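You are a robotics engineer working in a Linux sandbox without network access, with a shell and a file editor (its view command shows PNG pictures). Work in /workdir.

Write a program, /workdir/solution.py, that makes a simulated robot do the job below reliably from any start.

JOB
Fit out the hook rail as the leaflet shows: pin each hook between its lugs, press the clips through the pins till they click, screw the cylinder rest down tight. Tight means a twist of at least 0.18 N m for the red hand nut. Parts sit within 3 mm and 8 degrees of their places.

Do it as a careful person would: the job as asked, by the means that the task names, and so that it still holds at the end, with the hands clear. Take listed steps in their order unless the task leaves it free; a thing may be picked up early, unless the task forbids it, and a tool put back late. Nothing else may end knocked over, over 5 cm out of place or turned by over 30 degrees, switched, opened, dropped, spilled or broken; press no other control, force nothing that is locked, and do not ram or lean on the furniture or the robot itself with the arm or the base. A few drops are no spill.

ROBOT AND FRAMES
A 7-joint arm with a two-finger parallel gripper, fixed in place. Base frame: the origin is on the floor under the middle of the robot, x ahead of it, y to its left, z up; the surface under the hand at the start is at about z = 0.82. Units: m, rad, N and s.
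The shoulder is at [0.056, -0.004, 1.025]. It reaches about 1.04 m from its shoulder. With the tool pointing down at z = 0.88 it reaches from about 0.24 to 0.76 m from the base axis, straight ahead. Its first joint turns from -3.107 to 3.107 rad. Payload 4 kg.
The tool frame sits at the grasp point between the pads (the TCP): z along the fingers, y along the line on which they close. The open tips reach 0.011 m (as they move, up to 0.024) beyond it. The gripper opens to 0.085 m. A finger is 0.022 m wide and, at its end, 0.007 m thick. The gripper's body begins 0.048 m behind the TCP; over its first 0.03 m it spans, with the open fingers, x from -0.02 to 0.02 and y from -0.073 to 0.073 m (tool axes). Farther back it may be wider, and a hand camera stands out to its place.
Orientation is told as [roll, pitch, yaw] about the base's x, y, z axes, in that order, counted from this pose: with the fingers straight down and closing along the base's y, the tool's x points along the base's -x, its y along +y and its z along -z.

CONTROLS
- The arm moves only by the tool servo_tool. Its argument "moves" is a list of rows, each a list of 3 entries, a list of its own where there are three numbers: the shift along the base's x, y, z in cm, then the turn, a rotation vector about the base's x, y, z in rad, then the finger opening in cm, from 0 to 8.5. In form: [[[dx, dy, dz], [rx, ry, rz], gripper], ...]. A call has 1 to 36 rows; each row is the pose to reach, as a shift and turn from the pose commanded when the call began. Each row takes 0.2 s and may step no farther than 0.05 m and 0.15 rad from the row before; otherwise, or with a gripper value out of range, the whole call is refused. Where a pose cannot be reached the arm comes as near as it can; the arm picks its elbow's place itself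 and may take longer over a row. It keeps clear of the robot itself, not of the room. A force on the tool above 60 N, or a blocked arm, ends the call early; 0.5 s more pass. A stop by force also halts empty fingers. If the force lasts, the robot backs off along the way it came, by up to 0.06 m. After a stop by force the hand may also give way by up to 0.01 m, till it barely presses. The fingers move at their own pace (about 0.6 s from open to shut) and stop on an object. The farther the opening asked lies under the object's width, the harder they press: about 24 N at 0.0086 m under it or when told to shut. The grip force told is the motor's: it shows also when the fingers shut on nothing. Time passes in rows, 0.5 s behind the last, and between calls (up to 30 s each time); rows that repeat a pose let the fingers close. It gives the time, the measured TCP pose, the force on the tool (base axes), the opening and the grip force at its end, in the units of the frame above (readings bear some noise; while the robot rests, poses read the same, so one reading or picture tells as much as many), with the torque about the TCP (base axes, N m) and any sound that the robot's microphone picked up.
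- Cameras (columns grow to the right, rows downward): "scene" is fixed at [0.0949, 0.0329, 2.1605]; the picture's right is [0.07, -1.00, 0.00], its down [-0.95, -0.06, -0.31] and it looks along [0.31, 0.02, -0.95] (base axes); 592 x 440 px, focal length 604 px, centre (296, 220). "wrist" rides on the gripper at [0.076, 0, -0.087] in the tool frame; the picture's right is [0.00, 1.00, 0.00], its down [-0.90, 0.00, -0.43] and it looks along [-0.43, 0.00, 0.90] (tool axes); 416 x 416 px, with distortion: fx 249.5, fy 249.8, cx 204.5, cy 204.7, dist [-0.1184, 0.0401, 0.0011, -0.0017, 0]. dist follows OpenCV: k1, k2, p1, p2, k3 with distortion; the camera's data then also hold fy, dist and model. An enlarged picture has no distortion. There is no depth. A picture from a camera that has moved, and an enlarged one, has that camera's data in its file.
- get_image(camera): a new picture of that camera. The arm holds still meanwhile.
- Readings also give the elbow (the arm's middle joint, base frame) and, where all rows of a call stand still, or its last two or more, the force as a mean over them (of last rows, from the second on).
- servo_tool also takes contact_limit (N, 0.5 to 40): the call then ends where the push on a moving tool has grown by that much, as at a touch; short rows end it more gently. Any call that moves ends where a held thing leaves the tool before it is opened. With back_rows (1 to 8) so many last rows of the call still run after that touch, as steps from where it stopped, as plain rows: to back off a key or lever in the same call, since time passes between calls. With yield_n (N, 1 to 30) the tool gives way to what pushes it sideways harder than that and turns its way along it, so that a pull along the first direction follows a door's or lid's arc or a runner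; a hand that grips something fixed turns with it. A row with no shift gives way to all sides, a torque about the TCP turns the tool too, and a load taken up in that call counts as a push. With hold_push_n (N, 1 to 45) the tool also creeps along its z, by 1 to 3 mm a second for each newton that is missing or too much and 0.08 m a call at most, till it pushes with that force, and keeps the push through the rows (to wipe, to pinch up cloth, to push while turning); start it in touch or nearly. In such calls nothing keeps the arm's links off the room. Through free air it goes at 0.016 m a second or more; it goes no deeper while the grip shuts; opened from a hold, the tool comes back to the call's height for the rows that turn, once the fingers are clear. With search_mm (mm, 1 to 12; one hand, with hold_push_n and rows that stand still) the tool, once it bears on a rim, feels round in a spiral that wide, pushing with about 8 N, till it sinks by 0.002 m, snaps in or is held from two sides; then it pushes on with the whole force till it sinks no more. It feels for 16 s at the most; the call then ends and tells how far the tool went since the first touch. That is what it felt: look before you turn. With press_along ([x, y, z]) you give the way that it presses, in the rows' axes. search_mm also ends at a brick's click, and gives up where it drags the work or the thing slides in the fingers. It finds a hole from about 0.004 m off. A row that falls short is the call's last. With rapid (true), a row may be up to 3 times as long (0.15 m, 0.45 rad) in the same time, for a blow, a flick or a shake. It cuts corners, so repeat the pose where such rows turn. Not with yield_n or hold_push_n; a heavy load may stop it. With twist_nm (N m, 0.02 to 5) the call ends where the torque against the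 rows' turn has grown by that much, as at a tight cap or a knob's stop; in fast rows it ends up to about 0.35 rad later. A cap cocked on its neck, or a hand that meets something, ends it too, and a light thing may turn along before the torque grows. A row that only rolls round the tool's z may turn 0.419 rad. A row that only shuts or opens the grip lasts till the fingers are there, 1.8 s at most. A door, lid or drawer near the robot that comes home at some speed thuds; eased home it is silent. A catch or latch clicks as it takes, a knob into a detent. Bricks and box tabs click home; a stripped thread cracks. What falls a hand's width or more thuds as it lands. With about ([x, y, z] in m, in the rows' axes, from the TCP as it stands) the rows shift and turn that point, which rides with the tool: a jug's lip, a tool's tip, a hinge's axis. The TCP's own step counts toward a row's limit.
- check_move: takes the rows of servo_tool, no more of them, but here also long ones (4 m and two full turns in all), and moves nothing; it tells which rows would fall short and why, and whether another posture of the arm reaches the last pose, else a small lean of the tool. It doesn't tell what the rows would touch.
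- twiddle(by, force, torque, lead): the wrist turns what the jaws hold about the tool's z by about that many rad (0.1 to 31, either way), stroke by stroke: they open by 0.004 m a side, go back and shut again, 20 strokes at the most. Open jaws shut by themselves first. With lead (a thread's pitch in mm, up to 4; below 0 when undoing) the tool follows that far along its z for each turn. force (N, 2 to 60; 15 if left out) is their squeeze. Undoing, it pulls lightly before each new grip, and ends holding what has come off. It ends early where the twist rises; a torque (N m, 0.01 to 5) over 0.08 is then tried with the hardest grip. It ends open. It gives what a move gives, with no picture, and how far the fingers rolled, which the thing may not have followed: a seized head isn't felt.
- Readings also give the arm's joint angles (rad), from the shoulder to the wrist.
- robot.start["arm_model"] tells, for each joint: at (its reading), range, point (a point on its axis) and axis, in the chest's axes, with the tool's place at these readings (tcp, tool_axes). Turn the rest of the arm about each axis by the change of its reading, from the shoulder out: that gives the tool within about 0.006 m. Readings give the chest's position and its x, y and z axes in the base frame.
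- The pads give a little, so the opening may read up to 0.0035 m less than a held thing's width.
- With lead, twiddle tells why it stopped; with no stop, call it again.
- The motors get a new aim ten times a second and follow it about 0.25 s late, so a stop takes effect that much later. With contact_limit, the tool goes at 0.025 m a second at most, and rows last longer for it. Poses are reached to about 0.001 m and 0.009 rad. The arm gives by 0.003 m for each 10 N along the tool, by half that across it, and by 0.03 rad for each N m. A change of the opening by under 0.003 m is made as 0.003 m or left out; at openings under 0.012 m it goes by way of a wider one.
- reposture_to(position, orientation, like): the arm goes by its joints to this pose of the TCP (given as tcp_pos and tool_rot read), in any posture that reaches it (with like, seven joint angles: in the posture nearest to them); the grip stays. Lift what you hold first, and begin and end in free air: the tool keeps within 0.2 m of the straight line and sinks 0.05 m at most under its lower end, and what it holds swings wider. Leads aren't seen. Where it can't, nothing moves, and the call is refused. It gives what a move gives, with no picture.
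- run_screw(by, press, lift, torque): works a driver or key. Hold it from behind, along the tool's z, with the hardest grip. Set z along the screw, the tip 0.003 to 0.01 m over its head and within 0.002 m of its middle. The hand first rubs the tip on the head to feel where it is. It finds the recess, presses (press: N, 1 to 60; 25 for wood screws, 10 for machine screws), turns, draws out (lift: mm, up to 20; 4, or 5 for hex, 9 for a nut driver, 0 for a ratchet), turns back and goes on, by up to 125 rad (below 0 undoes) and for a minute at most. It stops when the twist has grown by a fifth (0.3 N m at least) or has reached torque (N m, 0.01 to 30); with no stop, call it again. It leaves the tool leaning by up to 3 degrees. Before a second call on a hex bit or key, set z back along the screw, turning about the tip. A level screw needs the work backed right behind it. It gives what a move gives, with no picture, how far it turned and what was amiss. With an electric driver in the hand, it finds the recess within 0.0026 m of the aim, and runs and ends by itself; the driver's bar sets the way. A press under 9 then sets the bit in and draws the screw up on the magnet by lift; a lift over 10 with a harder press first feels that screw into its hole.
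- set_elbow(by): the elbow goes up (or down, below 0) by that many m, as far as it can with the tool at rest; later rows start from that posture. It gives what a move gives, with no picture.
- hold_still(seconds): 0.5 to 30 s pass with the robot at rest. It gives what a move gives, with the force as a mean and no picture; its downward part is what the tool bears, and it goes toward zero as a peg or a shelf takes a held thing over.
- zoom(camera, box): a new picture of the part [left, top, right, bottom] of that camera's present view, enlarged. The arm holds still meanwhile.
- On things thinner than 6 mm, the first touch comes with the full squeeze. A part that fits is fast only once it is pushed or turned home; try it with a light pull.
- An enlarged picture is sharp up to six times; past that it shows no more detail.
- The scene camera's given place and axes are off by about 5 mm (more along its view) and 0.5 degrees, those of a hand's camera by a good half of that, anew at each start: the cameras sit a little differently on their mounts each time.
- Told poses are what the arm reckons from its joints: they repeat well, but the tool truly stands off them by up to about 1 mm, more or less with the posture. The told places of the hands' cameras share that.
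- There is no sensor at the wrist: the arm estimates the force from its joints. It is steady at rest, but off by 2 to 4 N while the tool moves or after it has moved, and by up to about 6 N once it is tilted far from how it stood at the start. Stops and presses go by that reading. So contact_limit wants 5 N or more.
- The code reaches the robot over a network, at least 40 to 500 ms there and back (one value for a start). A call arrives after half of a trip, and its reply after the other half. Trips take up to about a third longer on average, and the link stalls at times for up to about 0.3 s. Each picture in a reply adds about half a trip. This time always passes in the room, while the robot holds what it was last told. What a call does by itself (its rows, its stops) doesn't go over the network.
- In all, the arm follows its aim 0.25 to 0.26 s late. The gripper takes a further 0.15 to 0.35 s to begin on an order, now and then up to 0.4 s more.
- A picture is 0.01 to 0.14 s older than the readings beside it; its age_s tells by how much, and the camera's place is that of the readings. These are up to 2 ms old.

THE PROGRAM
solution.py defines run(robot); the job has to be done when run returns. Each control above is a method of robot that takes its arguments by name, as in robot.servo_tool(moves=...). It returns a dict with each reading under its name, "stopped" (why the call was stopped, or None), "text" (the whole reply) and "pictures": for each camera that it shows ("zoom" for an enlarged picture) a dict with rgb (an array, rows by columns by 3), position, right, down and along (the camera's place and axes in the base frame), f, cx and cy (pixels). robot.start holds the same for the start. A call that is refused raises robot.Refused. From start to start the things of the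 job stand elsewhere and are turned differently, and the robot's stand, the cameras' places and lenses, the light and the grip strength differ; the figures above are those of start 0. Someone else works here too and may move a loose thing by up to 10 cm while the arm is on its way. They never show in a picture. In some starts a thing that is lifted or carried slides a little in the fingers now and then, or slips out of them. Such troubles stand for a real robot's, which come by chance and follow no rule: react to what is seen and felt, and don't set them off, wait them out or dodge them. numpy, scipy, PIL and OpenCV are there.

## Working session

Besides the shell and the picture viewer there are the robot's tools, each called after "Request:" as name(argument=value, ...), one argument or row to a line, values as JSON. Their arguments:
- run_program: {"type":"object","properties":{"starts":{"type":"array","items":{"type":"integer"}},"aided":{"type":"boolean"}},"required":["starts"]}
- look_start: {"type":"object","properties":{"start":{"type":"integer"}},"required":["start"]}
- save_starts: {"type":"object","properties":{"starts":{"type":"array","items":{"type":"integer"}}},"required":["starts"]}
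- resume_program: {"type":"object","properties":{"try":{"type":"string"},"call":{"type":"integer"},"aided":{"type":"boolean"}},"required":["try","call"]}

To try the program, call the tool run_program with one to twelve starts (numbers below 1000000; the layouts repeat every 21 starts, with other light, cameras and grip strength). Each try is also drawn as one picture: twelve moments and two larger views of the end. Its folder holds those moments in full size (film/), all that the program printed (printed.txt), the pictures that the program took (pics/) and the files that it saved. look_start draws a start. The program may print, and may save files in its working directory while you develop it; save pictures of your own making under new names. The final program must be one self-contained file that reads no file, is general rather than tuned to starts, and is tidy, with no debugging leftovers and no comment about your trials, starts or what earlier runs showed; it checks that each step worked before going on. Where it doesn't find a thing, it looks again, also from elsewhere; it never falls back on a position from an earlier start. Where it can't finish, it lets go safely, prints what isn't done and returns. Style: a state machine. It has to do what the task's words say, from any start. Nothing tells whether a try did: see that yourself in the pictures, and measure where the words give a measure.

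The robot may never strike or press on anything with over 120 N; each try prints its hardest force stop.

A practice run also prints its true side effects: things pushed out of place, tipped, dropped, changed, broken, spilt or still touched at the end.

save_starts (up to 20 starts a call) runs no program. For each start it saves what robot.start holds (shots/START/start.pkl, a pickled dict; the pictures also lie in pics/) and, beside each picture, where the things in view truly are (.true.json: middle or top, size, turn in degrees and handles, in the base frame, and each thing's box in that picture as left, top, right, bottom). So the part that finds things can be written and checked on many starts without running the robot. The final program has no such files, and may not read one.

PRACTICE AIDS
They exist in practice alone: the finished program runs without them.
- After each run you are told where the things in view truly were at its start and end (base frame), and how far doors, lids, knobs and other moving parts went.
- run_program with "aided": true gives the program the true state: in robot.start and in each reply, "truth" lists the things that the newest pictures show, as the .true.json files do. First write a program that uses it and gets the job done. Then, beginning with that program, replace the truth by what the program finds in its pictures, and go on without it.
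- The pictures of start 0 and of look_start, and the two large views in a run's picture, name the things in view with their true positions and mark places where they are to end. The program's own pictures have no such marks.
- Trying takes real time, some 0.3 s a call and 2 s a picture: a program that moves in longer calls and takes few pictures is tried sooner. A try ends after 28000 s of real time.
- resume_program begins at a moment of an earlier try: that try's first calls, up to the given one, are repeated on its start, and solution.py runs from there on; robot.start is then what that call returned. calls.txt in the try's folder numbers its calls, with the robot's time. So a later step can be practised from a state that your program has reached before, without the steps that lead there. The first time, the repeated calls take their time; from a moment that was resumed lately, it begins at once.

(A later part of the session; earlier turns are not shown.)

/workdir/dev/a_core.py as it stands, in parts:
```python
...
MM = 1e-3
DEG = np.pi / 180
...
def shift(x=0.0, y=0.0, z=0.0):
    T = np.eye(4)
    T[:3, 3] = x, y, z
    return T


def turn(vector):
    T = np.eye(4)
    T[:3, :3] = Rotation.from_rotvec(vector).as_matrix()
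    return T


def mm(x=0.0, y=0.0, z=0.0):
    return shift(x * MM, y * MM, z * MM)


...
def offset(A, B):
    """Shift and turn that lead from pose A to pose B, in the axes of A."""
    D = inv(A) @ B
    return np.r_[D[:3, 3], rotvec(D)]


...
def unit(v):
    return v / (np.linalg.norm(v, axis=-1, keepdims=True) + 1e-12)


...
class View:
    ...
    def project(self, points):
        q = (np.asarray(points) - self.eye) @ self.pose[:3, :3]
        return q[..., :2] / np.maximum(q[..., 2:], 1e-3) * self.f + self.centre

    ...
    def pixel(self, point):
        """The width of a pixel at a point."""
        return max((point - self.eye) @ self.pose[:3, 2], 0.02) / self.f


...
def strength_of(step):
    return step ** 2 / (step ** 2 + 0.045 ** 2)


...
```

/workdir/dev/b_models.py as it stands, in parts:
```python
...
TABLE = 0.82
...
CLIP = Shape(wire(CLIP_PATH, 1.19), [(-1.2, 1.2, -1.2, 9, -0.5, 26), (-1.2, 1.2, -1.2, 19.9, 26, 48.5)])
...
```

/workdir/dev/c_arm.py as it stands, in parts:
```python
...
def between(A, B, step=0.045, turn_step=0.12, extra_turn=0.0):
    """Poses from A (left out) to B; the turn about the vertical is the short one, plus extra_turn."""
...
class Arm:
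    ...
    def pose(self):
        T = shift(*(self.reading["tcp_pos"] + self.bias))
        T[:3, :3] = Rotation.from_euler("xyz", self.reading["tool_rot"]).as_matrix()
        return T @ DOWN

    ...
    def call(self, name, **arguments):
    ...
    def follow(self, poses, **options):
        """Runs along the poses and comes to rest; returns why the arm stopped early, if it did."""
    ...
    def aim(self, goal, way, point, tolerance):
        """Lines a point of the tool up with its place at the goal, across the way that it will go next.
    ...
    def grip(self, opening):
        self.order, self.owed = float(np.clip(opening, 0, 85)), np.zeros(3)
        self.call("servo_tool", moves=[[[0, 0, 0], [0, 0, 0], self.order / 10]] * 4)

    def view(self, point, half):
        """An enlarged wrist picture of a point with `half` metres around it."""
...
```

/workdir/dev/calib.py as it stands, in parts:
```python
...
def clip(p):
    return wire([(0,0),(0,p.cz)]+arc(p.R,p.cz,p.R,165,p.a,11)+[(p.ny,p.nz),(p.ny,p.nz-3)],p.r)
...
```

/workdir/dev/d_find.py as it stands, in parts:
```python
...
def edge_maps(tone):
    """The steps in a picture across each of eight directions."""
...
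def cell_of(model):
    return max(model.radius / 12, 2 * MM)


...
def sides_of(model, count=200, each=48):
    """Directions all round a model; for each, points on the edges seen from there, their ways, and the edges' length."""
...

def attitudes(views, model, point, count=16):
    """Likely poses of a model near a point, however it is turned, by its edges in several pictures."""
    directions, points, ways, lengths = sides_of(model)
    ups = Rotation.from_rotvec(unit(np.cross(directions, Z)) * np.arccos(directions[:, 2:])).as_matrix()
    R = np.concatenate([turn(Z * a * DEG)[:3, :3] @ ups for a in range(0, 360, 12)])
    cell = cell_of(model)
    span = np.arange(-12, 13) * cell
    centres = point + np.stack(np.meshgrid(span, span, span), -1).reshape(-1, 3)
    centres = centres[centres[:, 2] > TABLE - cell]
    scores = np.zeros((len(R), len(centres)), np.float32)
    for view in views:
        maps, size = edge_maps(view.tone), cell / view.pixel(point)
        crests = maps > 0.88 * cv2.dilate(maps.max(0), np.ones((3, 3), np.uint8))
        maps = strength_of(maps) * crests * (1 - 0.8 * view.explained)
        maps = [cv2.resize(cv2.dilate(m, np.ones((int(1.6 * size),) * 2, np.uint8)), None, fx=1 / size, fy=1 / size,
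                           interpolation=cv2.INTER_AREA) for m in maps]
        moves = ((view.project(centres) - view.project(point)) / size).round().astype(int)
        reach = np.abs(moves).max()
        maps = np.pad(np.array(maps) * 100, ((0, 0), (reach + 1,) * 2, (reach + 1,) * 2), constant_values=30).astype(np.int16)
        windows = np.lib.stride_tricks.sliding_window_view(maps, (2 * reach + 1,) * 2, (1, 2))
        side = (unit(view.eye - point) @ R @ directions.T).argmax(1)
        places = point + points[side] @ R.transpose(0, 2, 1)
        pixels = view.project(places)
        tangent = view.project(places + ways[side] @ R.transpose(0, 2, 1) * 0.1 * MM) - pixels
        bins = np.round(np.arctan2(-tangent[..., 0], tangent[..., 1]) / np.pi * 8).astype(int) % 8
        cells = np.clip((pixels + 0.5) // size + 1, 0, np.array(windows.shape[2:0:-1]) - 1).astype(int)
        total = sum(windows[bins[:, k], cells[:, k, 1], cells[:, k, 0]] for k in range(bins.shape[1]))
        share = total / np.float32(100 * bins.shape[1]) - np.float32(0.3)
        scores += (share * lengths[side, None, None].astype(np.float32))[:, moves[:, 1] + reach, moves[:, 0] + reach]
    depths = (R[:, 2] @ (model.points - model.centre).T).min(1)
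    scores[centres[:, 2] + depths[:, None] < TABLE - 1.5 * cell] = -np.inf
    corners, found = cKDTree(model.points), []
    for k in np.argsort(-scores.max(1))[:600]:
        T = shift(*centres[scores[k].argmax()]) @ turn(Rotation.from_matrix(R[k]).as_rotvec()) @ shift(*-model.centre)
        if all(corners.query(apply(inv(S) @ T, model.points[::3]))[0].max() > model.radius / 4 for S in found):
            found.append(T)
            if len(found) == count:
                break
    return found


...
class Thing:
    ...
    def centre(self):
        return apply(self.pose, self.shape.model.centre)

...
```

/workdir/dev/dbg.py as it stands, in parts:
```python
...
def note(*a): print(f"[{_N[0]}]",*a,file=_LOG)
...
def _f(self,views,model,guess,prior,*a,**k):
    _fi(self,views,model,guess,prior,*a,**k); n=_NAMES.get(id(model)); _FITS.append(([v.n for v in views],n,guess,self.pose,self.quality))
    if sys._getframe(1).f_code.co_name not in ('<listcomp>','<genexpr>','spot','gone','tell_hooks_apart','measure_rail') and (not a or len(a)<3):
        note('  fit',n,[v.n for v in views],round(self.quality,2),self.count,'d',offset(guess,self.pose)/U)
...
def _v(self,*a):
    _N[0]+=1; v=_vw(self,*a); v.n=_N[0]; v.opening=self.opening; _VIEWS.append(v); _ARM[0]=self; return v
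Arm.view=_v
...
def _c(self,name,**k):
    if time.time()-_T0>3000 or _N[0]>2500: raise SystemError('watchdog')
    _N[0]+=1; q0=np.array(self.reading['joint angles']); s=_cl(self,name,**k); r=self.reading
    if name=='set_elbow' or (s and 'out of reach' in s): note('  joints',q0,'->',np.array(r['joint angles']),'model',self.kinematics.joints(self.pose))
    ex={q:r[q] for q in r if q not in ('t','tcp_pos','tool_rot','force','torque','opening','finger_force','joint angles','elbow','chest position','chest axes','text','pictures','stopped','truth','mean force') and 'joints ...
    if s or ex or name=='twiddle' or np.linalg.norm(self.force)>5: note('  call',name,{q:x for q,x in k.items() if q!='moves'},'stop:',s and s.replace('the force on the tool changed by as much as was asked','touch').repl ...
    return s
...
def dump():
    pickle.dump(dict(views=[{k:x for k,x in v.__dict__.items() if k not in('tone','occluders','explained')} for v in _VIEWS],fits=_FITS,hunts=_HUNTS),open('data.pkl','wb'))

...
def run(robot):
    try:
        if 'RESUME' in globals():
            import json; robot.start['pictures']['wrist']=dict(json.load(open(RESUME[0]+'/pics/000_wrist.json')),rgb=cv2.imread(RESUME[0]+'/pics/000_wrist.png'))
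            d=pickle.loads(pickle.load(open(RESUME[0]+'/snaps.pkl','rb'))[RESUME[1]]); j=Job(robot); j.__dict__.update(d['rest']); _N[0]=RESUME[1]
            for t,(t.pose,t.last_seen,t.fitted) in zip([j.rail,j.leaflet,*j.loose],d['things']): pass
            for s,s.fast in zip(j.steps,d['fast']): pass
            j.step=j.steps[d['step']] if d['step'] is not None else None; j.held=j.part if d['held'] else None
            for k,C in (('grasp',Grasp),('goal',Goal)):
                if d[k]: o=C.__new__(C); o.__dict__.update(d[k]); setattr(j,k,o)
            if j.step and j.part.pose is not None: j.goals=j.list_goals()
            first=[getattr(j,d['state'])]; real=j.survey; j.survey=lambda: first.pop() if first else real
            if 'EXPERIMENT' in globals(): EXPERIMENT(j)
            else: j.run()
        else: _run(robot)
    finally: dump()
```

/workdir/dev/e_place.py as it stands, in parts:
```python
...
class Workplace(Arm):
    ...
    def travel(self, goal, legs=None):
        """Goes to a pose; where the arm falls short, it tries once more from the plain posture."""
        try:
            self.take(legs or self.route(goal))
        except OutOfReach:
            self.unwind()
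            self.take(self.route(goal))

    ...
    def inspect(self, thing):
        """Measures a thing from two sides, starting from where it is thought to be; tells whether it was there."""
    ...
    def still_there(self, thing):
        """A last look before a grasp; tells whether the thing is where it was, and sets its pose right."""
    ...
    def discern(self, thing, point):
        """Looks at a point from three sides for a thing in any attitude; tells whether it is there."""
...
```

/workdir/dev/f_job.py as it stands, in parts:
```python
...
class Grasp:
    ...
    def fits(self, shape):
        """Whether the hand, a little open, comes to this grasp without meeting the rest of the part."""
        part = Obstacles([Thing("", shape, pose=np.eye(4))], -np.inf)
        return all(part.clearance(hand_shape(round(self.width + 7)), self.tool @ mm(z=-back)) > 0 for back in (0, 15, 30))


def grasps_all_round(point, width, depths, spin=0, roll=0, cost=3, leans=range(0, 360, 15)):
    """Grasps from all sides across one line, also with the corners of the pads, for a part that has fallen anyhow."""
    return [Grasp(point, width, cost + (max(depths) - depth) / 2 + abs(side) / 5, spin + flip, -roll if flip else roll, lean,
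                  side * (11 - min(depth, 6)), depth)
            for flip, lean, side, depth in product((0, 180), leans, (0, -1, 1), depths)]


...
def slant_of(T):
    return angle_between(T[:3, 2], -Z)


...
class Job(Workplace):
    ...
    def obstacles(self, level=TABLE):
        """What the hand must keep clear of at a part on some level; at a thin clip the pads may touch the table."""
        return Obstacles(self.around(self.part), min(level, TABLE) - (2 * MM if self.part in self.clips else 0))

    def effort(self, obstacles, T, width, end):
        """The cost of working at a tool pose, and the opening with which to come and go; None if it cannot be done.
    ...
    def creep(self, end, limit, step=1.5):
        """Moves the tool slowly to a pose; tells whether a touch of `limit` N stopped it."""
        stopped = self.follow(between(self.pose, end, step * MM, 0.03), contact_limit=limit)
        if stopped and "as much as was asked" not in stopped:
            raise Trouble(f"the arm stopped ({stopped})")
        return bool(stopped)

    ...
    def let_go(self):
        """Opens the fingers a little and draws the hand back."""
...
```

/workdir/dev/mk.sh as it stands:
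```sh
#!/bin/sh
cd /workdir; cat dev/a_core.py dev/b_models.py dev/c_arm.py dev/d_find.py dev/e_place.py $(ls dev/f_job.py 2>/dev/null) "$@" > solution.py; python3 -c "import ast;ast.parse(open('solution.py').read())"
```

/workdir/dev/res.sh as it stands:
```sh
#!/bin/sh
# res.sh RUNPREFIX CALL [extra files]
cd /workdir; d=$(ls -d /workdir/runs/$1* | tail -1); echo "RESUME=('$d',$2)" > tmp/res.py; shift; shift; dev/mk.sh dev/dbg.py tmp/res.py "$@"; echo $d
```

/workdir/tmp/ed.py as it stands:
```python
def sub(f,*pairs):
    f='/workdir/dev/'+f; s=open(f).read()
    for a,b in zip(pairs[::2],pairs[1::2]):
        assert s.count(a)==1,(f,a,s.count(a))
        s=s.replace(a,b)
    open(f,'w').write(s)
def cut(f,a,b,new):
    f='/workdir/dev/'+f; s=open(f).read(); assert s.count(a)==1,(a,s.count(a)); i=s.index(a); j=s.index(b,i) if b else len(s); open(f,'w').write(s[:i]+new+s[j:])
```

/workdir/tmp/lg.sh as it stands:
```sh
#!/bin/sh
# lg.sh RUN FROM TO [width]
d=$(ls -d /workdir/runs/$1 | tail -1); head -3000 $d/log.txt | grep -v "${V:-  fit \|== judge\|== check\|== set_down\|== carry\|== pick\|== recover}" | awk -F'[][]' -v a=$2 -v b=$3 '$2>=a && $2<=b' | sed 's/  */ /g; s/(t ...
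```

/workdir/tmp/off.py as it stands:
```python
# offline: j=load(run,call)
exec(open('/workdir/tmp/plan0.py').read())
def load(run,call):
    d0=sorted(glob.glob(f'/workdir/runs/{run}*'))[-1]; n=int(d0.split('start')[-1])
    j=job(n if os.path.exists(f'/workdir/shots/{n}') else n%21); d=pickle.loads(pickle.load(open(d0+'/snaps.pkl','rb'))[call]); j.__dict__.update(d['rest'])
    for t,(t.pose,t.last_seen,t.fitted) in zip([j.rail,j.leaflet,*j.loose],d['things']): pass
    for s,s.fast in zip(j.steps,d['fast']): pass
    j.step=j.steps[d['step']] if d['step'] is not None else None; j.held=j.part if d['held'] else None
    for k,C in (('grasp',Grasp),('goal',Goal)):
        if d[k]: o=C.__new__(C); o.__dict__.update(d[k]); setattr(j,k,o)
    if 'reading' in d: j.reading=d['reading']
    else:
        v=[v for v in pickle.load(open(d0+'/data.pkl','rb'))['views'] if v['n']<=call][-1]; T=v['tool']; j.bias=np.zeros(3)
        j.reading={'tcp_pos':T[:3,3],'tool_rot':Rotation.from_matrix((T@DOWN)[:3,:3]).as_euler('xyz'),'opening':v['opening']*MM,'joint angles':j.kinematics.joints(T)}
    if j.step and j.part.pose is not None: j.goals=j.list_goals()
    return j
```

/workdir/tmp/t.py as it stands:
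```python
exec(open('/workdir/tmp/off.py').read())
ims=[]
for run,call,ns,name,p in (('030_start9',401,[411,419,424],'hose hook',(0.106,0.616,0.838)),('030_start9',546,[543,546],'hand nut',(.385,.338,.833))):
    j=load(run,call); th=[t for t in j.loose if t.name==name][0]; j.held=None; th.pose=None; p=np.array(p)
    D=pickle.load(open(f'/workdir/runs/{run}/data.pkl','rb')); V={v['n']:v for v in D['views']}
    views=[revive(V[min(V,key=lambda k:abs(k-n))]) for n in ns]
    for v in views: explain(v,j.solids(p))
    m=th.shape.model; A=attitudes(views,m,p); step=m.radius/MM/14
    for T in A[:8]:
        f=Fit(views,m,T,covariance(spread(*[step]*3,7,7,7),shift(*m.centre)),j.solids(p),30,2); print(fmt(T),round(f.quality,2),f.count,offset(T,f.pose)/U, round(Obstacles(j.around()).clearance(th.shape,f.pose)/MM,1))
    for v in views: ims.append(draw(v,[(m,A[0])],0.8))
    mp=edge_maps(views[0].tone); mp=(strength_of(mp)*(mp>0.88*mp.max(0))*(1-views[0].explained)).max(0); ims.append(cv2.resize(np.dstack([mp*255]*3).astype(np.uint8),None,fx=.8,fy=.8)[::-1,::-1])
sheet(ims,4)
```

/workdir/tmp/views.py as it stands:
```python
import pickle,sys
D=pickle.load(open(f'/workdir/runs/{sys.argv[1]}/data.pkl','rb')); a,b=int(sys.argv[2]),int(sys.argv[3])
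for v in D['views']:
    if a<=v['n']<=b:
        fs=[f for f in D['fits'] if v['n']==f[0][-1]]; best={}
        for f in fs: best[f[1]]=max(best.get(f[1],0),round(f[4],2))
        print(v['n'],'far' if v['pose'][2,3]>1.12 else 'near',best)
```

```bash
cd /workdir; export V="  fit \|== judge\|== set_down\|== recover\|part vs"; tmp/lg.sh 031_start3 135 420 170 | head -120
```

```text
[135] seat miss [ 592.9 -166.78 828.39 -2.08 -0.03 -119.99] fitted False
[135] == pick left clip t 275
[135] grasp [[0.0, 9.4, 37.8], 21.3, 0.1, 180, 0, -7, 8, 15] gap 33 slant 7 0.0 s
[143] == carry left clip t 292
[144] hold change [-0.32 -0.01 -0.17 1.46 0.59 -0.6 ] w 20.9 grip 33.8 q 0.7
[147] {} stop: row 8: the held thing left the tool {} F [-1.9 -1.4 1.1] w 0.0
[147] !! TROUBLE the arm stopped (stopped in row 8: the held thing left the tool)
[148] == find left pin t 302
[161] seat miss [-0.35 0.62 -0.31 -2.02 0.31 -0.33] fitted True
[161] == find left clip t 329
[163] changes 163 vs 32 [(121, [299, 262]), (25, [269, 296]), (22, [133, 85])]
[173] discern left clip [166, 170, 173] [545. 98. 830.] q [0.77, 0.77, 0.77, 0.77] [ 517.38 105.95 829.01 -73.34 0.03 -107.7 ] 6.7 s
[178] seat miss [ 517.46 105.93 828.88 -73.26 0.12 -107.66] fitted False
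[178] == pick left clip t 375
[178] grasp [[0.0, 9.4, 37.8], 2.4, 5.0, 90, 0, 285, 0, 6] gap 14 slant 2 1.0 s
[188] == carry left clip t 400
[189] hold change [-2.01 0.08 4.2 -0.16 -7.76 0.15] w 2.4 grip 28.5 q 0.85
[189] goal cost 20
[194] joints [ 0.56 0.52 1.04 1.69 -0.37 1.19 -1.32] -> [ 0.21 0.39 0.47 1.68 -0.08 1.12 -1.61] model [-0.11 0.37 0. 1.67 0.11 1.12 -1.82]
[194] call set_elbow {'by': 0.4} stop: out of reach, approached as far as the arm can {'out of reach, approached as far as the arm can': 'row 1'} F [-1.6 0.3 1.7] w 2.4
[196] hold change [-1.53 0.25 4.06 -0.19 -0.15 -0.23] w 2.4 grip 28.6 q 0.96
[196] goal cost 20
[201] == check left clip t 429
[210] seat miss [ 465.9 -124.38 828.15 -73.37 0.06 -18.63] fitted False
[210] == pick left clip t 447
[210] grasp [[0.0, 9.4, 37.8], 2.4, 5.2, 90, 0, 345, 5, 6] gap 14 slant 58 0.4 s
[215] joints [ 0.85 0.98 0.94 1.42 0.19 1.45 -1.99] -> [ 0.48 0.82 0.19 1.4 0.62 1.63 -2.4 ] model [ 0.39 0.82 0. 1.38 0.7 1.7 -2.48]
[215] call set_elbow {'by': 0.4} stop: out of reach, approached as far as the arm can {'out of reach, approached as far as the arm can': 'row 1'} F [-1.6 -2.5 2.5] w 14.9
[219] {} F [-2.36 0.64 7.81] w 14.9
[220] {} F [-0.54 0.46 8.61] w 2.4
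[221] == carry left clip t 474
[222] hold change [-17.32 -0.61 11.7 0.01 -15.69 0.01] w 2.4 grip 28.7 q 0.93
[222] goal cost 9
[226] hold change [ -0.2 0.12 4.79 -0.84 -16.36 1.54] w 2.4 grip 28.4 q 0.91
[226] goal cost 9
[228] hold change [ 0.04 -0.18 -0.05 0.89 0.19 -0.92] w 2.4 grip 28.5 q 0.87
[228] goal cost 9
[237] == check left clip t 505
[240] == find left clip t 512
[253] joints [-0.74 0.61 -0.92 1.41 0.48 1.35 1.44] -> [-0.52 0.5 -0.48 1.42 0.23 1.28 1.65] model [-0.2 0.44 0. 1.44 -0. 1.26 1.83]
[253] call set_elbow {'by': 0.4} stop: out of reach, approached as far as the arm can {'out of reach, approached as far as the arm can': 'row 1'} F [-2.2 -1.3 1.8] w 84.7
[256] discern left clip [246, 248, 256] [ 589. -165. 849.] q [0.72, 0.72, 0.72, 0.72] [ 625.02 -184.7 834. -45.5 -0.11 60.23] 9.4 s
[264] seat miss [ 624.92 -185.03 834.42 -45.83 0.46 59.96] fitted False
[264] == pick left clip t 570
[264] grasp [[0.0, 9.4, 37.8], 2.4, 5.0, 90, 0, 315, 0, 6] gap 14 slant 1 0.3 s
[271] == carry left clip t 584
[272] hold change [ -0.63 0.27 16.59 -0.42 -19.64 -1.05] w 2.4 grip 28.9 q 0.89
[272] goal cost 9
[277] hold change [ 0.1 0.18 -0.23 -0.59 1.11 0.02] w 2.4 grip 28.6 q 0.82
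[277] goal cost 9
[286] == check left clip t 616
[290] == find left clip t 624
[306] discern left clip [297, 299, 306] [ 601. -171. 849.] q [0.67, 0.67, 0.67, 0.67] [ 567.1 -151.13 834.35 -44.55 -0.11 -120.64] 9.8 s
[310] seat miss [ 567.12 -151.26 834.28 -44.69 0.26 -120.41] fitted False
[310] == pick left clip t 672
[310] grasp [[0.0, 9.4, 37.8], 2.4, 5.0, 270, 0, 45, 0, 6] gap 14 slant 0 0.3 s
[317] == carry left clip t 686
[318] hold change [ -0. -0. 5.7 -2.45 -18.01 0.47] w 2.4 grip 28.6 q 0.93
[318] goal cost 20
[322] hold change [ 0.09 -0.1 -0.78 1.31 -7.93 0.1 ] w 2.4 grip 28.7 q 0.68
[322] goal cost 20
[326] hold change [ -3.03 0.04 4.71 -1.41 -22.48 -0.62] w 2.4 grip 28.6 q 0.76
[326] goal cost 20
[330] hold change [-4.56 -0.17 3.17 1.75 -4.76 1.24] w 2.4 grip 28.7 q 0.95
[330] goal cost 20
[332] hold change [-2.47 0.09 0.67 -0.33 11.46 -1.01] w 2.4 grip 29.1 q 0.94
[332] !! TROUBLE the left clip keeps shifting in the fingers
[332] == carry left clip t 710
[333] hold change [-0.04 -0.13 -0.09 1.17 -0.81 1.05] w 2.4 grip 29.1 q 0.96
[333] goal cost 20
[335] hold change [ 0.03 0.06 -0.01 -1.14 -0.48 -1.18] w 2.4 grip 29.1 q 0.92
[335] goal cost 20
[341] == check left clip t 727
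[347] == find left clip t 740
[364] discern left clip [357, 361, 364] [474. -95. 833.] q [0.74, 0.74, 0.74, 0.7] [473.97 -93.22 828.77 -72.8 -0.54 -0.65] 8.4 s
[370] seat miss [474.21 -92.69 827.98 -72.88 0.05 -0.37] fitted False
[370] == pick left clip t 809
[370] grasp [[0.0, 9.4, 37.8], 2.4, 5.2, 90, 0, 345, 5, 6] gap 14 slant 58 0.4 s
[380] == carry left clip t 830
[381] hold change [-18.45 0.04 10.21 0.26 -1.56 -0.4 ] w 2.4 grip 28.4 q 0.93
[381] goal cost 9
[389] hold change [ 0.44 0.34 0.68 -0.04 -13.5 -1.25] w 2.4 grip 29.0 q 0.86
[389] goal cost 9
[394] hold change [ -0.35 -0.22 5.91 -0.92 -19.25 0.84] w 2.4 grip 28.4 q 0.88
[394] goal cost 9
[396] hold change [ -1.5 -0.06 6.47 0.38 -16.12 0.97] w 2.4 grip 28.9 q 0.95
[396] !! TROUBLE there is no way to set the left clip down as it is held
[396] == carry left clip t 865
[397] hold change [ 0.07 -0. 2. -0.02 -17.64 0.12] w 2.4 grip 28.9 q 0.95
[397] !! TROUBLE there is no way to set the left clip down as it is held
[397] == carry left clip t 865
[398] hold change [ 0.15 -0.12 0.14 -0.31 0.01 0.08] w 2.4 grip 28.9 q 0.89
[398] !! TROUBLE there is no way to set the left clip down as it is held
[398] == carry left clip t 865
[399] hold change [-0.02 0.11 -0.01 0.41 -0.02 -0.3 ] w 2.4 grip 28.9 q 0.96
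[399] !! TROUBLE there is no way to set the left clip down as it is held
[399] == carry left clip t 865
[400] hold change [ 0.09 -0.01 0.05 -0.06 0.12 0.2 ] w 2.4 grip 28.9 q 0.92
[400] !! TROUBLE there is no way to set the left clip down as it is held
[400] == put_aside left clip t 865
[404] {'cl': 6} stop: row 29: touch {} F [-1. -2.5 2.7] w 2.4
[406] == find left pin t 887
```

```bash
cd /workdir; cat tmp/show.py | head -20; python3 tmp/views.py runs/031_start3 140 400
```

```text
# usage: show.py nc scale run n1 n2- ... run n...   (suffix '-' = no overlay)
exec(open('/workdir/dev/tools.py').read())
ims=[]
for a in sys.argv[3:]:
    if '_' in a:
        D=pickle.load(open(f'/workdir/runs/{a}/data.pkl','rb')); V={v['n']:v for v in D['views']}; continue
    n=min(V,key=lambda k:abs(k-int(a.rstrip('-')))); fs=[f for f in D['fits'] if n in f[0] and f[1] not in (None,'PADS')]
    fs=[f for f in fs if f[0]==fs[-1][0] and f[1]==fs[-1][1]] if a[-1]!='-' else []
    fs=[max(fs,key=lambda f:f[4])] if len(fs)>=16 else fs[-1:]
    ims.append(draw(revive(V[n]),[(globals()[f[1]].model,f[3]) for f in fs],float(sys.argv[2]),f'{n} '+' '.join(f'{f[1]} {f[4]:.2f}' for f in fs),gap=5))
sheet(ims,int(sys.argv[1]))Traceback (most recent call last):
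  File "/workdir/tmp/views.py", line 2, in <module>
    D=pickle.load(open(f'/workdir/runs/{sys.argv[1]}/data.pkl','rb')); a,b=int(sys.argv[2]),int(sys.argv[3])
                  ~~~~^^^^^^^^^^^^^^^^^^^^^^^^^^^^^^^^^^^^^^^^^^^^^^
FileNotFoundError: [Errno 2] No such file or directory: '/workdir/runs/runs/031_start3/data.pkl'
```

```bash
cd /workdir; python3 tmp/show.py 4 0.75 031_start3 173 180 189 196 210 216 222 226 256 272 277 306
```

```text
(no output)
```

View /workdir/tmp/a.png

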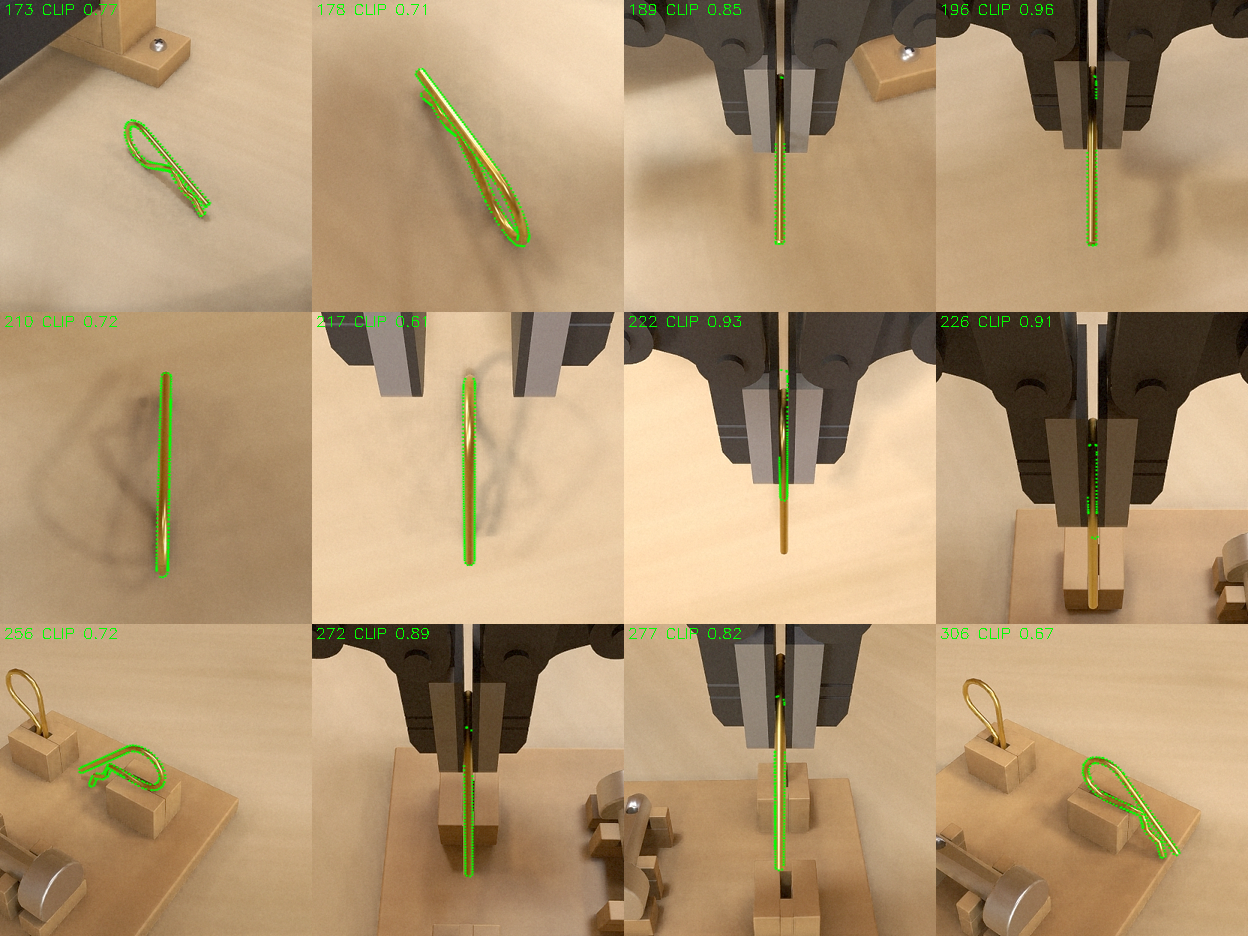

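```bash
cd /workdir; export V="  fit \|== judge\|== set_down\|== recover\|part vs\|joints\|set_elbow\|== find\|== carry"; tmp/lg.sh 031_start8 440 800 150 | head -60; python3 tmp/show.py 4 0.75 031_start8 466 469 475 480 490 493 496 505 510 513 530 533
```

```text
[442] {} stop: row 9: the held thing left the tool {'heard': 'thud'} F [0.7 0.9 0.3] w 0.0
[442] !! TROUBLE the arm stopped (stopped in row 9: the held thing left the tool)
[450] seat miss [-0.76 0.19 0.25 -4.75 0.71 0.88] fitted True
[452] changes 452 vs 32 [(103, [255, 278]), (17, [259, 233]), (14, [276, 318])]
[462] discern right clip [455, 459, 462] [ 330. -388. 837.] q [0.67, 0.67, 0.66, 0.66] [ 304.48 -379.31 829.2 -102.7 -86.89 -86.61] 8.9 s
[466] seat miss [ 304.3 -379.42 828.59 -112.13 -89.65 -77.09] fitted False
[466] == pick right clip t 955
[466] grasp [[0, 6, 24], 48.2, 9.2, 0, 90, 90, 10.2, 0.8] gap 55 slant 0 0.2 s
[475] hold change [-1.08 0.53 -0.27 0.19 -1.82 1.2 ] w 48.1 grip 31.2 q 0.69
[475] goal cost 10
[480] hold change [-0.42 -0.07 0.4 -0.35 -1.14 -0.1 ] w 48.1 grip 31.2 q 0.73
[480] goal cost 10
[486] {'cl': 5} stop: row 10: touch {} F [ 0. -0.2 1.4] w 48.1
[488] == check right clip t 1001
[493] seat miss [ 392.09 -256.01 820.77 100.83 -89.27 -100.62] fitted False
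[493] == pick right clip t 1009
[493] grasp [[0.0, 9.4, 37.8], 21.3, 7.6, 180, 0, 270, 0.0, 0.8] gap 33 slant 1 0.2 s
[499] {} F [ 0.03 -1.12 7.29] w 0.0
[499] !! TROUBLE the fingers did not close on the right clip as they should
[515] discern right clip [508, 512, 515] [ 294. -424. 852.] q [0.37, 0.27, 0.23, 0.18] None 7.4 s
[517] changes 517 vs 37 [(143, [296, 250]), (29, [321, 214]), (18, [265, 281])]
[526] discern right clip [519, 523, 526] [ 366. -243. 830.] q [0.73, 0.73, 0.73, 0.72] [ 397.23 -248.21 820.43 -6.29 -89.89 12.02] 6.2 s
[532] seat miss [ 396.99 -248.03 820.4 48.58 -89.47 -42.69] fitted False
[532] == pick right clip t 1109
[532] grasp [[0.0, 9.4, 37.8], 21.3, 7.8, 180, 0, 330, 10.2, 0.8] gap 33 slant 60 0.2 s
[544] !! TROUBLE the fingers did not close on the right clip as they should
[560] discern right clip [553, 557, 560] [ 294. -424. 852.] q [0.18, 0.17, 0.16, 0.15] None 7.0 s
[562] changes 562 vs 37 [(160, [314, 227]), (32, [345, 196]), (23, [278, 252])]
[571] discern right clip [564, 568, 571] [ 392. -246. 829.] q [0.72, 0.72, 0.72, 0.72] [ 421.48 -255.24 820.62 -71.22 -88.11 67.92] 6.7 s
[576] seat miss [ 421.27 -255.35 820.47 90.36 -89.76 -93.46] fitted False
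[576] == pick right clip t 1221
[576] grasp [[0.0, 9.4, 37.8], 21.3, 7.6, 0, 0, 90, 0.0, 0.8] gap 33 slant 0 0.1 s
[586] hold change [-0.76 -0.29 -0.3 -0.11 1.07 0.83] w 21.2 grip 31.6 q 0.62
[586] goal cost 10
[589] hold change [-0.05 -0.01 0.11 -0.38 -0.05 -0.05] w 21.2 grip 31.6 q 0.65
[589] goal cost 10
[596] {'cl': 5} stop: row 9: touch {} F [0.9 0.1 1.2] w 21.2
[598] == check right clip t 1265
[603] seat miss [ 391.23 -255.58 820.5 -52.06 -89.41 51.81] fitted False
[603] == pick right clip t 1272
[603] grasp [[0.0, 9.4, 37.8], 21.3, 7.6, 0, 0, 90, 0.0, 0.8] gap 33 slant 1 0.2 s
[609] {} F [-0.01 1.73 8.61] w 0.0
[609] !! TROUBLE the fingers did not close on the right clip as they should
[623] seat miss [ 391.74 -253.54 819.47 62.75 -88.56 -63.41] fitted False
[623] == pick right clip t 1314
[623] grasp [[0.0, 9.4, 37.8], 21.3, 7.6, 0, 0, 90, 0.0, 0.8] gap 33 slant 1 0.2 s
[631] {} F [-1.26 -0.25 8.35] w 0.0
[631] !! TROUBLE the fingers did not close on the right clip as they should
[650] discern right clip [643, 647, 650] [ 292. -411. 852.] q [0.34, 0.29, 0.28, 0.27] None 6.4 s
[652] changes 652 vs 37 [(145, [289, 244]), (28, [311, 206]), (24, [259, 276])]
[661] discern right clip [654, 658, 661] [ 367. -235. 830.] q [0.72, 0.71, 0.71, 0.71] [ 396.63 -238.12 820.64 -54.58 -89.68 64.25] 8.0 s
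[666] seat miss [ 396.59 -238.13 821.21 -47.07 -89.82 57.09] fitted False
[666] == pick right clip t 1426
[666] grasp [[0.0, 9.4, 37.8], 21.3, 7.8, 180, 0, 330, 10.2, 0.8] gap 33 slant 60 0.2 s
[675] !! TROUBLE the fingers did not close on the right clip as they should
[693] discern right clip [686, 690, 693] [ 293. -424. 852.] q [0.25, 0.23, 0.23, 0.22] None 7.3 s
[695] changes 695 vs 37 [(156, [328, 221]), (31, [346, 261]), (26, [319, 178])]
[704] discern right clip [697, 701, 704] [ 403. -254. 829.] q [0.72, 0.72, 0.72, 0.72] [ 389.92 -276.38 820.24 -44.55 -88.97 -72.67] 7.2 s
[708] seat miss [ 389.68 -276.77 820.32 -78.42 -89.64 -38.84] fitted False
[708] == pick right clip t 1531Traceback (most recent call last):
  File "/workdir/tmp/show.py", line 6, in <module>
    D=pickle.load(open(f'/workdir/runs/{a}/data.pkl','rb')); V={v['n']:v for v in D['views']}; continue
                  ~~~~^^^^^^^^^^^^^^^^^^^^^^^^^^^^^^^^^^^^
FileNotFoundError: [Errno 2] No such file or directory: '/workdir/runs/031_start8/data.pkl'
```

View /workdir/tmp/a.png

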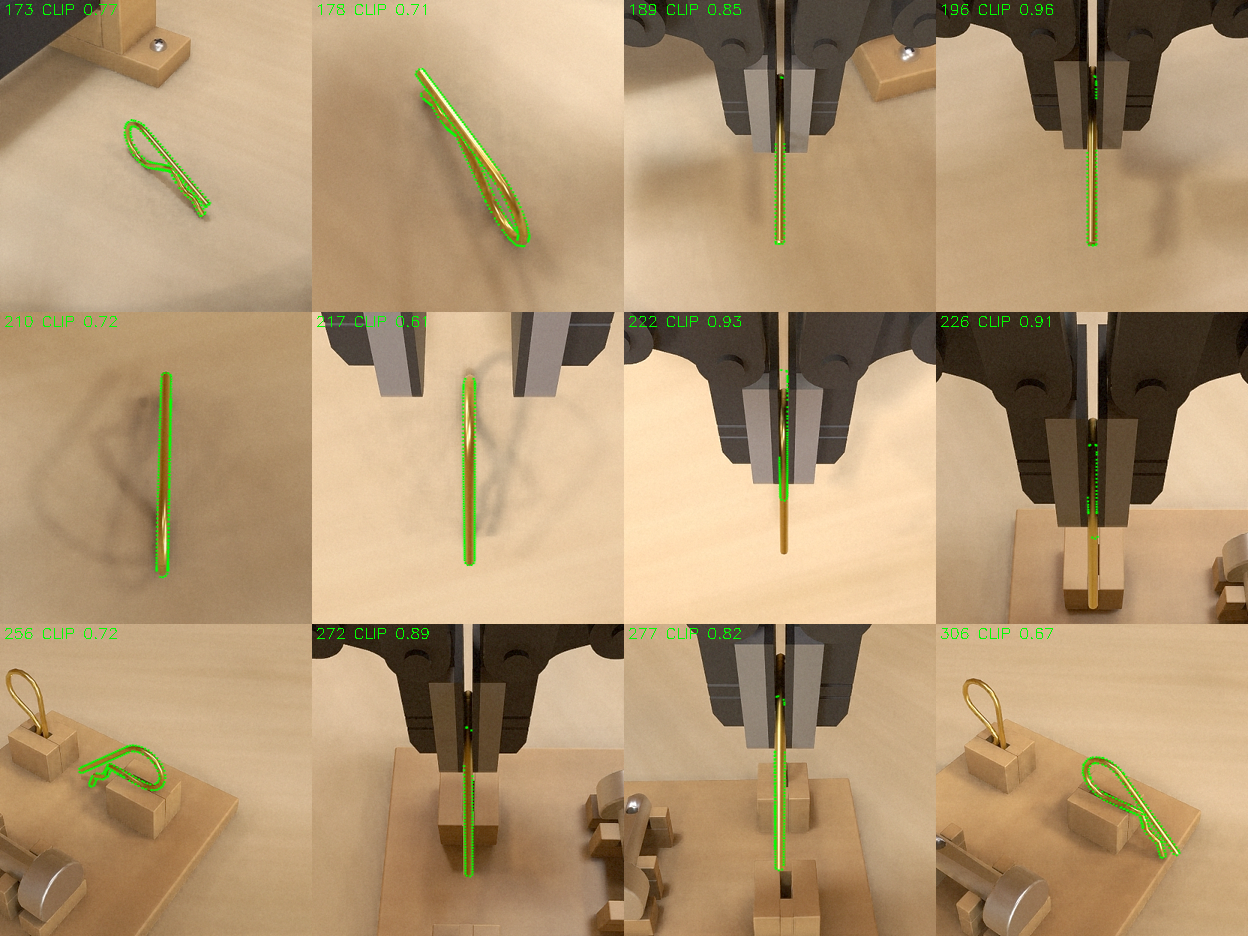

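```bash
cd /workdir; tail -5 runs/031_start8/log.txt | cut -c1-200; tail -3 runs/031_start8/calls.txt | cut -c1-200; tail -5 runs/031_start8/printed.txt; free -m; cat /sys/fs/cgroup/memory.max /sys/fs/cgroup/memory.peak /sys/fs/cgroup/memory.events 2>/dev/null; ls runs/031_start8 runs/031_start8/pics | head -20; df -h /workdir | tail -1; ls -la --time-style=full-iso runs/031_start*/log.txt
```

```text
[1216]   call servo_tool {'contact_limit': 6} stop: row 7: touch {} F [ 1.2 -0.1  0.5] M [-0.04  0.25  0.06] w 0.0
[1220] == check right clip t 2822
[1228]   fit CLIP [1228] 0.01 368 d [ 1.19  1.04  0.45  0.53 -0.88  0.09]
[1228] == find right clip t 2838
[1233]   fit CLIP [1233] 0.08 231 d [-1.41  3.39 -4.14 -1.02 -1.33 -0.22]
1242 2873.4 s servo_tool
1243 2877.6 s servo_tool
1244 2877.8 s zoom
Trouble: the fingers did not close on the right clip as they should.
Trouble: the fingers did not close on the right clip as they should.
Trouble: the fingers did not close on the right clip as they should.
Trouble: the fingers did not close on the right clip as they should.
Trouble: the fingers did not close on the right clip as they should.
               total        used        free      shared  buff/cache   available
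Mem:            3984         334        3332          13         542        3650
Swap:              0           0           0
runs/031_start8:
calls.txt
film
film.png
log.txt
pics
printed.txt
snaps.pkl
solution.py

runs/031_start8/pics:
000_scene.json
000_scene.png
000_wrist.json
000_wrist.png
006_zoom.json
006_zoom.png
007_zoom.json
007_zoom.png
008_zoom.json
/dev/vda        252G  3.7G   78G   5% /
-rw-r--r-- 1 agent agent  77781 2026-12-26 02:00:38.159480046 +0000 runs/031_start1/log.txt
-rw-r--r-- 1 agent agent  32943 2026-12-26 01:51:50.976494749 +0000 runs/031_start2/log.txt
-rw-r--r-- 1 agent agent 203695 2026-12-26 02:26:11.116015725 +0000 runs/031_start3/log.txt
-rw-r--r-- 1 agent agent  63583 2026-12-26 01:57:18.278313750 +0000 runs/031_start5/log.txt
-rw-r--r-- 1 agent agent 123110 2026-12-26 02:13:47.495162389 +0000 runs/031_start8/log.txt
```

```bash
cd /workdir; cat > tmp/e.py <<'EOF'
exec(open('/workdir/tmp/ed.py').read())
cut('d_find.py','def attitudes(','    corners, found = cKDTree','''def attitudes(views, model, point, count=16):
    """Likely poses of a model near a point, however it is turned, by its edges in several pictures."""
    directions, points, ways, lengths = sides_of(model)
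    ups = Rotation.from_rotvec(unit(np.cross(directions, Z)) * np.arccos(directions[:, 2:])).as_matrix()
    cell = cell_of(model)
    span = np.arange(-12, 13) * cell
    centres = point + np.stack(np.meshgrid(span, span, span), -1).reshape(-1, 3)
    centres = centres[centres[:, 2] > TABLE - cell]

    def rater(view):
        """A function that scores rotations of the model, at all the centres, in one picture."""
        maps, size = edge_maps(view.tone), cell / view.pixel(point)
        crests = maps > 0.88 * cv2.dilate(maps.max(0), np.ones((3, 3), np.uint8))
        maps = [cv2.resize(cv2.dilate(m, np.ones((max(int(1.6 * size), 1),) * 2, np.uint8)), None, fx=1 / size, fy=1 / size,
                           interpolation=cv2.INTER_AREA) for m in strength_of(maps) * crests * (1 - 0.8 * view.explained)]
        moves = ((view.project(centres) - view.project(point)) / size).round().astype(int)
        reach = np.abs(moves).max()
        maps = np.pad(np.array(maps) * 100, ((0, 0), (reach + 1,) * 2, (reach + 1,) * 2), constant_values=30).astype(np.int16)
        windows = np.lib.stride_tricks.sliding_window_view(maps, (2 * reach + 1,) * 2, (1, 2))

        def rate(R):
            side = (unit(view.eye - point) @ R @ directions.T).argmax(1)
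            places = point + points[side] @ R.transpose(0, 2, 1)
            pixels = view.project(places)
            tangent = view.project(places + ways[side] @ R.transpose(0, 2, 1) * 0.1 * MM) - pixels
            bins = np.round(np.arctan2(-tangent[..., 0], tangent[..., 1]) / np.pi * 8).astype(int) % 8
            cells = np.clip((pixels + 0.5) // size + 1, 0, np.array(windows.shape[2:0:-1]) - 1).astype(int)
            total = sum(windows[bins[:, k], cells[:, k, 1], cells[:, k, 0]] for k in range(bins.shape[1]))
            share = total / np.float32(100 * bins.shape[1]) - np.float32(0.3)
            return (share * lengths[side, None, None].astype(np.float32))[:, moves[:, 1] + reach, moves[:, 0] + reach]

        return rate

    raters, rated = [rater(view) for view in views], []
    for yaw in range(0, 360, 12):
        R = turn(Z * yaw * DEG)[:3, :3] @ ups
        scores = sum(rate(R) for rate in raters)
        depths = (R[:, 2] @ (model.points - model.centre).T).min(1)
        scores[centres[:, 2] < TABLE - 1.5 * cell - depths[:, None]] = -np.inf
        rated += zip(scores.max(1), centres[scores.argmax(1)], Rotation.from_matrix(R).as_rotvec())
''')
sub('d_find.py','''    for k in np.argsort(-scores.max(1))[:600]:
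        T = shift(*centres[scores[k].argmax()]) @ turn(Rotation.from_matrix(R[k]).as_rotvec()) @ shift(*-model.centre)
''','''    for _, centre, rotation in sorted(rated, key=lambda entry: -entry[0])[:600]:
        T = shift(*centre) @ turn(rotation) @ shift(*-model.centre)
''')
sub('dbg.py',"_VIEWS.append(v); _ARM[0]=self; return v","_VIEWS.append({k:x for k,x in v.__dict__.items() if k not in('tone','occluders','explained')}); _ARM[0]=self; return v",
"views=[{k:x for k,x in v.__dict__.items() if k not in('tone','occluders','explained')} for v in _VIEWS]","views=_VIEWS",
"    finally: dump()","    finally:\n        import resource; note('peak MB',resource.getrusage(resource.RUSAGE_SELF).ru_maxrss//1024,'cpu',round(time.process_time())); dump()",
"if name=='set_elbow' or (s and 'out of reach' in s): note(","if name=='set_elbow': return s\n    if s and 'out of reach' in s: note(",
"if sys._getframe(1).f_code.co_name not in ('<listcomp>',","if sys._getframe(1).f_code.co_name not in ('see_hold','explain','best_attitude','<listcomp>',")
EOF
python3 tmp/e.py; /usr/bin/time -v python3 tmp/t.py 2>&1 | egrep "^\[|Maximum res|Elapsed" | sed -n '1,2p;9,10p;17,20p'
cat > tmp/x.py <<'EOF'

def EXPERIMENT(j):
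    p=j.part
    def truth():
        return [(t['name'],t['middle'],t.get('size')) for t in j.reading.get('truth',[]) if 'clip' in t.get('name','')]
    for lean,mode in [(90,'A'),(90,'B'),(90,'C'),(90,'A'),(90,'B'),(90,'C'),(45,'A'),(45,'B'),(45,'C'),(45,'A')]:
        if not j.inspect(p) and not (j.discern(p,p.centre) and j.inspect(p)): note('lost'); return
        obs=j.obstacles(); opts=[]
        for g in grasps_all_round((0,9.45,37.8),21.3,(0.8,)):
            T=p.pose@g.tool
            if abs(slant_of(T)/DEG-(90-lean))<5 and g.fits(CLIP) and (lean<90 or g.args[-2]==0):
                e=j.effort(obs,T,21.3,T)
                if e: opts.append((e[0]+(0 if lean==90 else 5*(T[:3,2]@p.pose[:3,2]>0)),g))
        if not opts: note('none'); continue
        g=min(opts,key=lambda o:o[0])[1]; j.gap=33; j.grip(33); T=p.pose@g.tool
        j.travel(T@mm(z=-40)); j.still_there(p); T=p.pose@g.tool; j.aim(T@mm(z=-35),T[:3,2],np.zeros(3),.55)
        j.creep(mm(z=3)@T,8,3); j.grip(26); f0=j.force
        hit=j.creep(mm(z=-5)@T,5,0.7); j.call('hold_still',seconds=0.5)
        note('EXP',lean,mode,g.args,'clip z',round(p.centre[2]*1000,1),'touch',hit,'at',offset(T,j.pose)/U,'dF',j.force-f0,'owed',j.owed/MM)
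        if mode!='C':
            j.follow([shift(*(-j.owed-Z*0.2*MM))@j.pose]); j.call('hold_still',seconds=0.5); note('EXP  eased',offset(T,j.pose)/U,'dF',j.force-f0)
        j.view(p.centre,0.035)
        j.grip(0 if mode!='B' else 17); w=j.opening; note('EXP  closed',round(w,1),'dF',j.force-f0,j.reading['finger_force'])
        j.view(p.centre,0.035)
        if w>18:
            j.follow(between(j.pose,mm(z=12)@j.pose,3*MM)); note('EXP  lifted',round(j.opening,1)); j.view(p.centre+Z*.012,0.035); j.follow(between(j.pose,mm(z=-11)@j.pose,3*MM))
        j.let_go()
EOF
dev/res.sh 031_start8 493 tmp/x.py
```

```text
/workdir/runs/031_start8
```

Request:
resume_program(
  try="031_start8",
  call=493,
  aided=true,
)

```text
start 8: the program ran to its end; ended at 1425 s after 234 calls; force stops 0; side effects: none; picture: runs/032_start8/film.png
truly, at the start (base frame, m): cylinder hook middle [0.652, 0.019, 0.873], turned -134.0 degrees; clevis pin middle [0.471, -0.434, 0.827], turned -96.0 degrees; hose hook middle [0.699, 0.066, 0.865], turned -134.0 degrees; clevis pin middle [0.35, -0.432, 0.845], turned -82.0 degrees; cylinder rest middle [0.585, -0.116, 0.828], turned -145.0 degrees; red hand nut middle [0.502, -0.174, 0.83], turned 78.0 degrees; hook block middle [0.681, 0.037, 0.829], turned -134.0 degrees
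truly, at the end (base frame, m): cylinder hook middle [0.711, -0.16, 0.931], turned -135.0 degrees; clevis pin middle [0.715, -0.169, 0.901], turned -134.0 degrees; hose hook middle [0.565, -0.309, 0.923], turned -135.0 degrees; clevis pin middle [0.572, -0.311, 0.901], turned 46.0 degrees; cylinder rest middle [0.585, -0.116, 0.828], turned -145.0 degrees; hitch clip middle [0.399, -0.251, 0.821], turned 18.0 degrees; red hand nut middle [0.502, -0.174, 0.83], turned 78.0 degrees; pin block middle [0.35, -0.436, 0.832], turned -171.0 degrees
```

```bash
cd /workdir; grep "EXP\|lost\|none\|peak" runs/032_start8/log.txt | sed 's/  */ /g' | cut -c1-230; python3 tmp/t.py | sed -n '1,2p;9,10p'
```

```text
[506] EXP 90 A [[0.0, 9.4, 37.8], 21.3, 3.0, 0, 0, 90, 0.0, 0.8] clip z 820.3 touch True at [-0.3 -0.16 0.34 0.05 0.39 -0.09] dF [-1.14 -0.17 1.51] owed [0. 0. 0.]
[508] EXP eased [-0.3 -0.16 0.34 0.05 0.39 -0.09] dF [-1.06 -0.09 1.41]
[510] EXP closed 0.0 dF [-1.04 0.36 5.34] 22.2
[526] EXP 90 B [[0.0, 9.4, 37.8], 21.3, 3.0, 0, 0, 90, 0.0, 0.8] clip z 820.4 touch True at [-0.22 -0.58 0.66 0.18 0.19 0. ] dF [-0.61 0.16 0.53] owed [0. 0. 0.]
[528] EXP eased [-0.22 -0.58 0.66 0.12 0.19 0. ] dF [-0.86 0.19 0.49]
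[530] EXP closed 21.2 dF [-0.66 -0.35 2.3 ] 18.1
[532] EXP lifted 21.2
[549] EXP 90 C [[0.0, 9.4, 37.8], 21.3, 3.0, 0, 0, 90, 0.0, 0.8] clip z 820.4 touch True at [-0.03 -0.01 -0.2 0.01 -0.03 0.09] dF [-0.49 0.5 0.99] owed [0. 0. 0.]
[551] EXP closed 0.0 dF [-1.03 1.07 4.85] 25.4
[583] EXP 90 A [[0.0, 9.4, 37.8], 21.3, 3.0, 0, 0, 90, 0.0, 0.8] clip z 820.3 touch True at [ 0.29 -0.07 0.43 0.01 0.05 -0. ] dF [0.57 0.84 1.11] owed [0. 0. 0.]
[585] EXP eased [ 0.29 -0.07 0.43 0.01 0.05 -0. ] dF [0.63 0.84 1.05]
[587] EXP closed 21.2 dF [0.79 0.24 2.03] 31.6
[589] EXP lifted 0.0
[607] EXP 90 B [[0.0, 9.4, 37.8], 21.3, 3.0, 0, 0, 90, 0.0, 0.8] clip z 820.1 touch True at [0.18 0.19 0.23 0.03 0.02 0.04] dF [-0.4 0.47 -0.08] owed [0. 0. 0.]
[609] EXP eased [0.18 0.19 0.23 0.03 0.02 0.04] dF [-0.4 0.55 -0.13]
[611] EXP closed 21.2 dF [-0.23 0.45 1.27] 17.9
[613] EXP lifted 21.2
[633] EXP 90 C [[0.0, 9.4, 37.8], 21.3, 3.0, 180, 0, 270, 0.0, 0.8] clip z 820.2 touch True at [ 0.16 -0.2 0.08 -0.11 0.15 -0.11] dF [-0.8 0.37 -0.97] owed [0. 0. 0.]
[635] EXP closed 0.0 dF [-0.89 0.31 1.52] 22.1
[653] EXP 45 A [[0.0, 9.4, 37.8], 21.3, 3.2, 180, 0, 315, 10.2, 0.8] clip z 820.2 touch True at [-0.1 0.11 -0.26 -0.08 0.12 -0.32] dF [-0.04 0.83 0.94] owed [0. 0. 0.]
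[655] EXP eased [-0.1 0.11 -0.26 -0.08 0.12 -0.32] dF [-0.18 0.41 0.85]
[657] EXP closed 0.0 dF [-0.77 0.6 3.3 ] 25.0
[677] EXP 45 B [[0.0, 9.4, 37.8], 21.3, 3.2, 180, 0, 315, 10.2, 0.8] clip z 820.3 touch True at [-0.07 -0.33 -0.51 -0.3 -0.21 -0. ] dF [0.3 0.51 0.06] owed [0. 0. 0.]
[679] EXP eased [-0.02 -0.26 -0.46 -0.3 -0.21 -0. ] dF [0.28 0.44 0.04]
[681] EXP closed 16.8 dF [-0.39 -0.63 3.72] 0.1
[699] EXP 45 C [[0.0, 9.4, 37.8], 21.3, 3.2, 180, 0, 315, 10.2, 0.8] clip z 820.4 touch True at [-0.06 0.59 -0.26 -0.07 0.03 -0.31] dF [-0.5 -1.08 0.86] owed [0. 0. 0.]
[701] EXP closed 0.0 dF [-0.53 -1.43 0.85] 25.2
[720] EXP 45 A [[0.0, 9.4, 37.8], 21.3, 3.2, 180, 0, 315, 10.2, 0.8] clip z 820.4 touch True at [ 0.51 0.3 -0.16 0.08 0.18 -0.16] dF [-0.73 -0.94 0.78] owed [0. 0. 0.]
[722] EXP eased [ 0.51 0.3 -0.16 0.08 0.18 -0.16] dF [-0.8 -0.94 0.71]
[724] EXP closed 0.0 dF [-0.77 -0.44 -0.03] 25.6
[727] peak MB 167 cpu 12
[118.42 638.06 841.55  80.96   9.29 -28.06] 0.71 692 [ 1.51  0.37  0.67  2.62 -6.68  8.42] -1.3
[123.57 634.5  839.45  76.18 -10.35 -44.12] 0.7 696 [-4.02  2.7   1.88  7.87 12.24 -8.23] -1.3
[ 377.61  344.76  833.45  -95.08  -59.46 -128.06] 0.53 852 [-0.52  0.66 -0.44  1.57  1.63 -1.76] -1.2
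[ 374.91  345.74  834.45  -98.37    5.3  -126.14] 0.53 854 [-0.34  1.45  2.46  8.35  5.98 -5.21] -1.0
```

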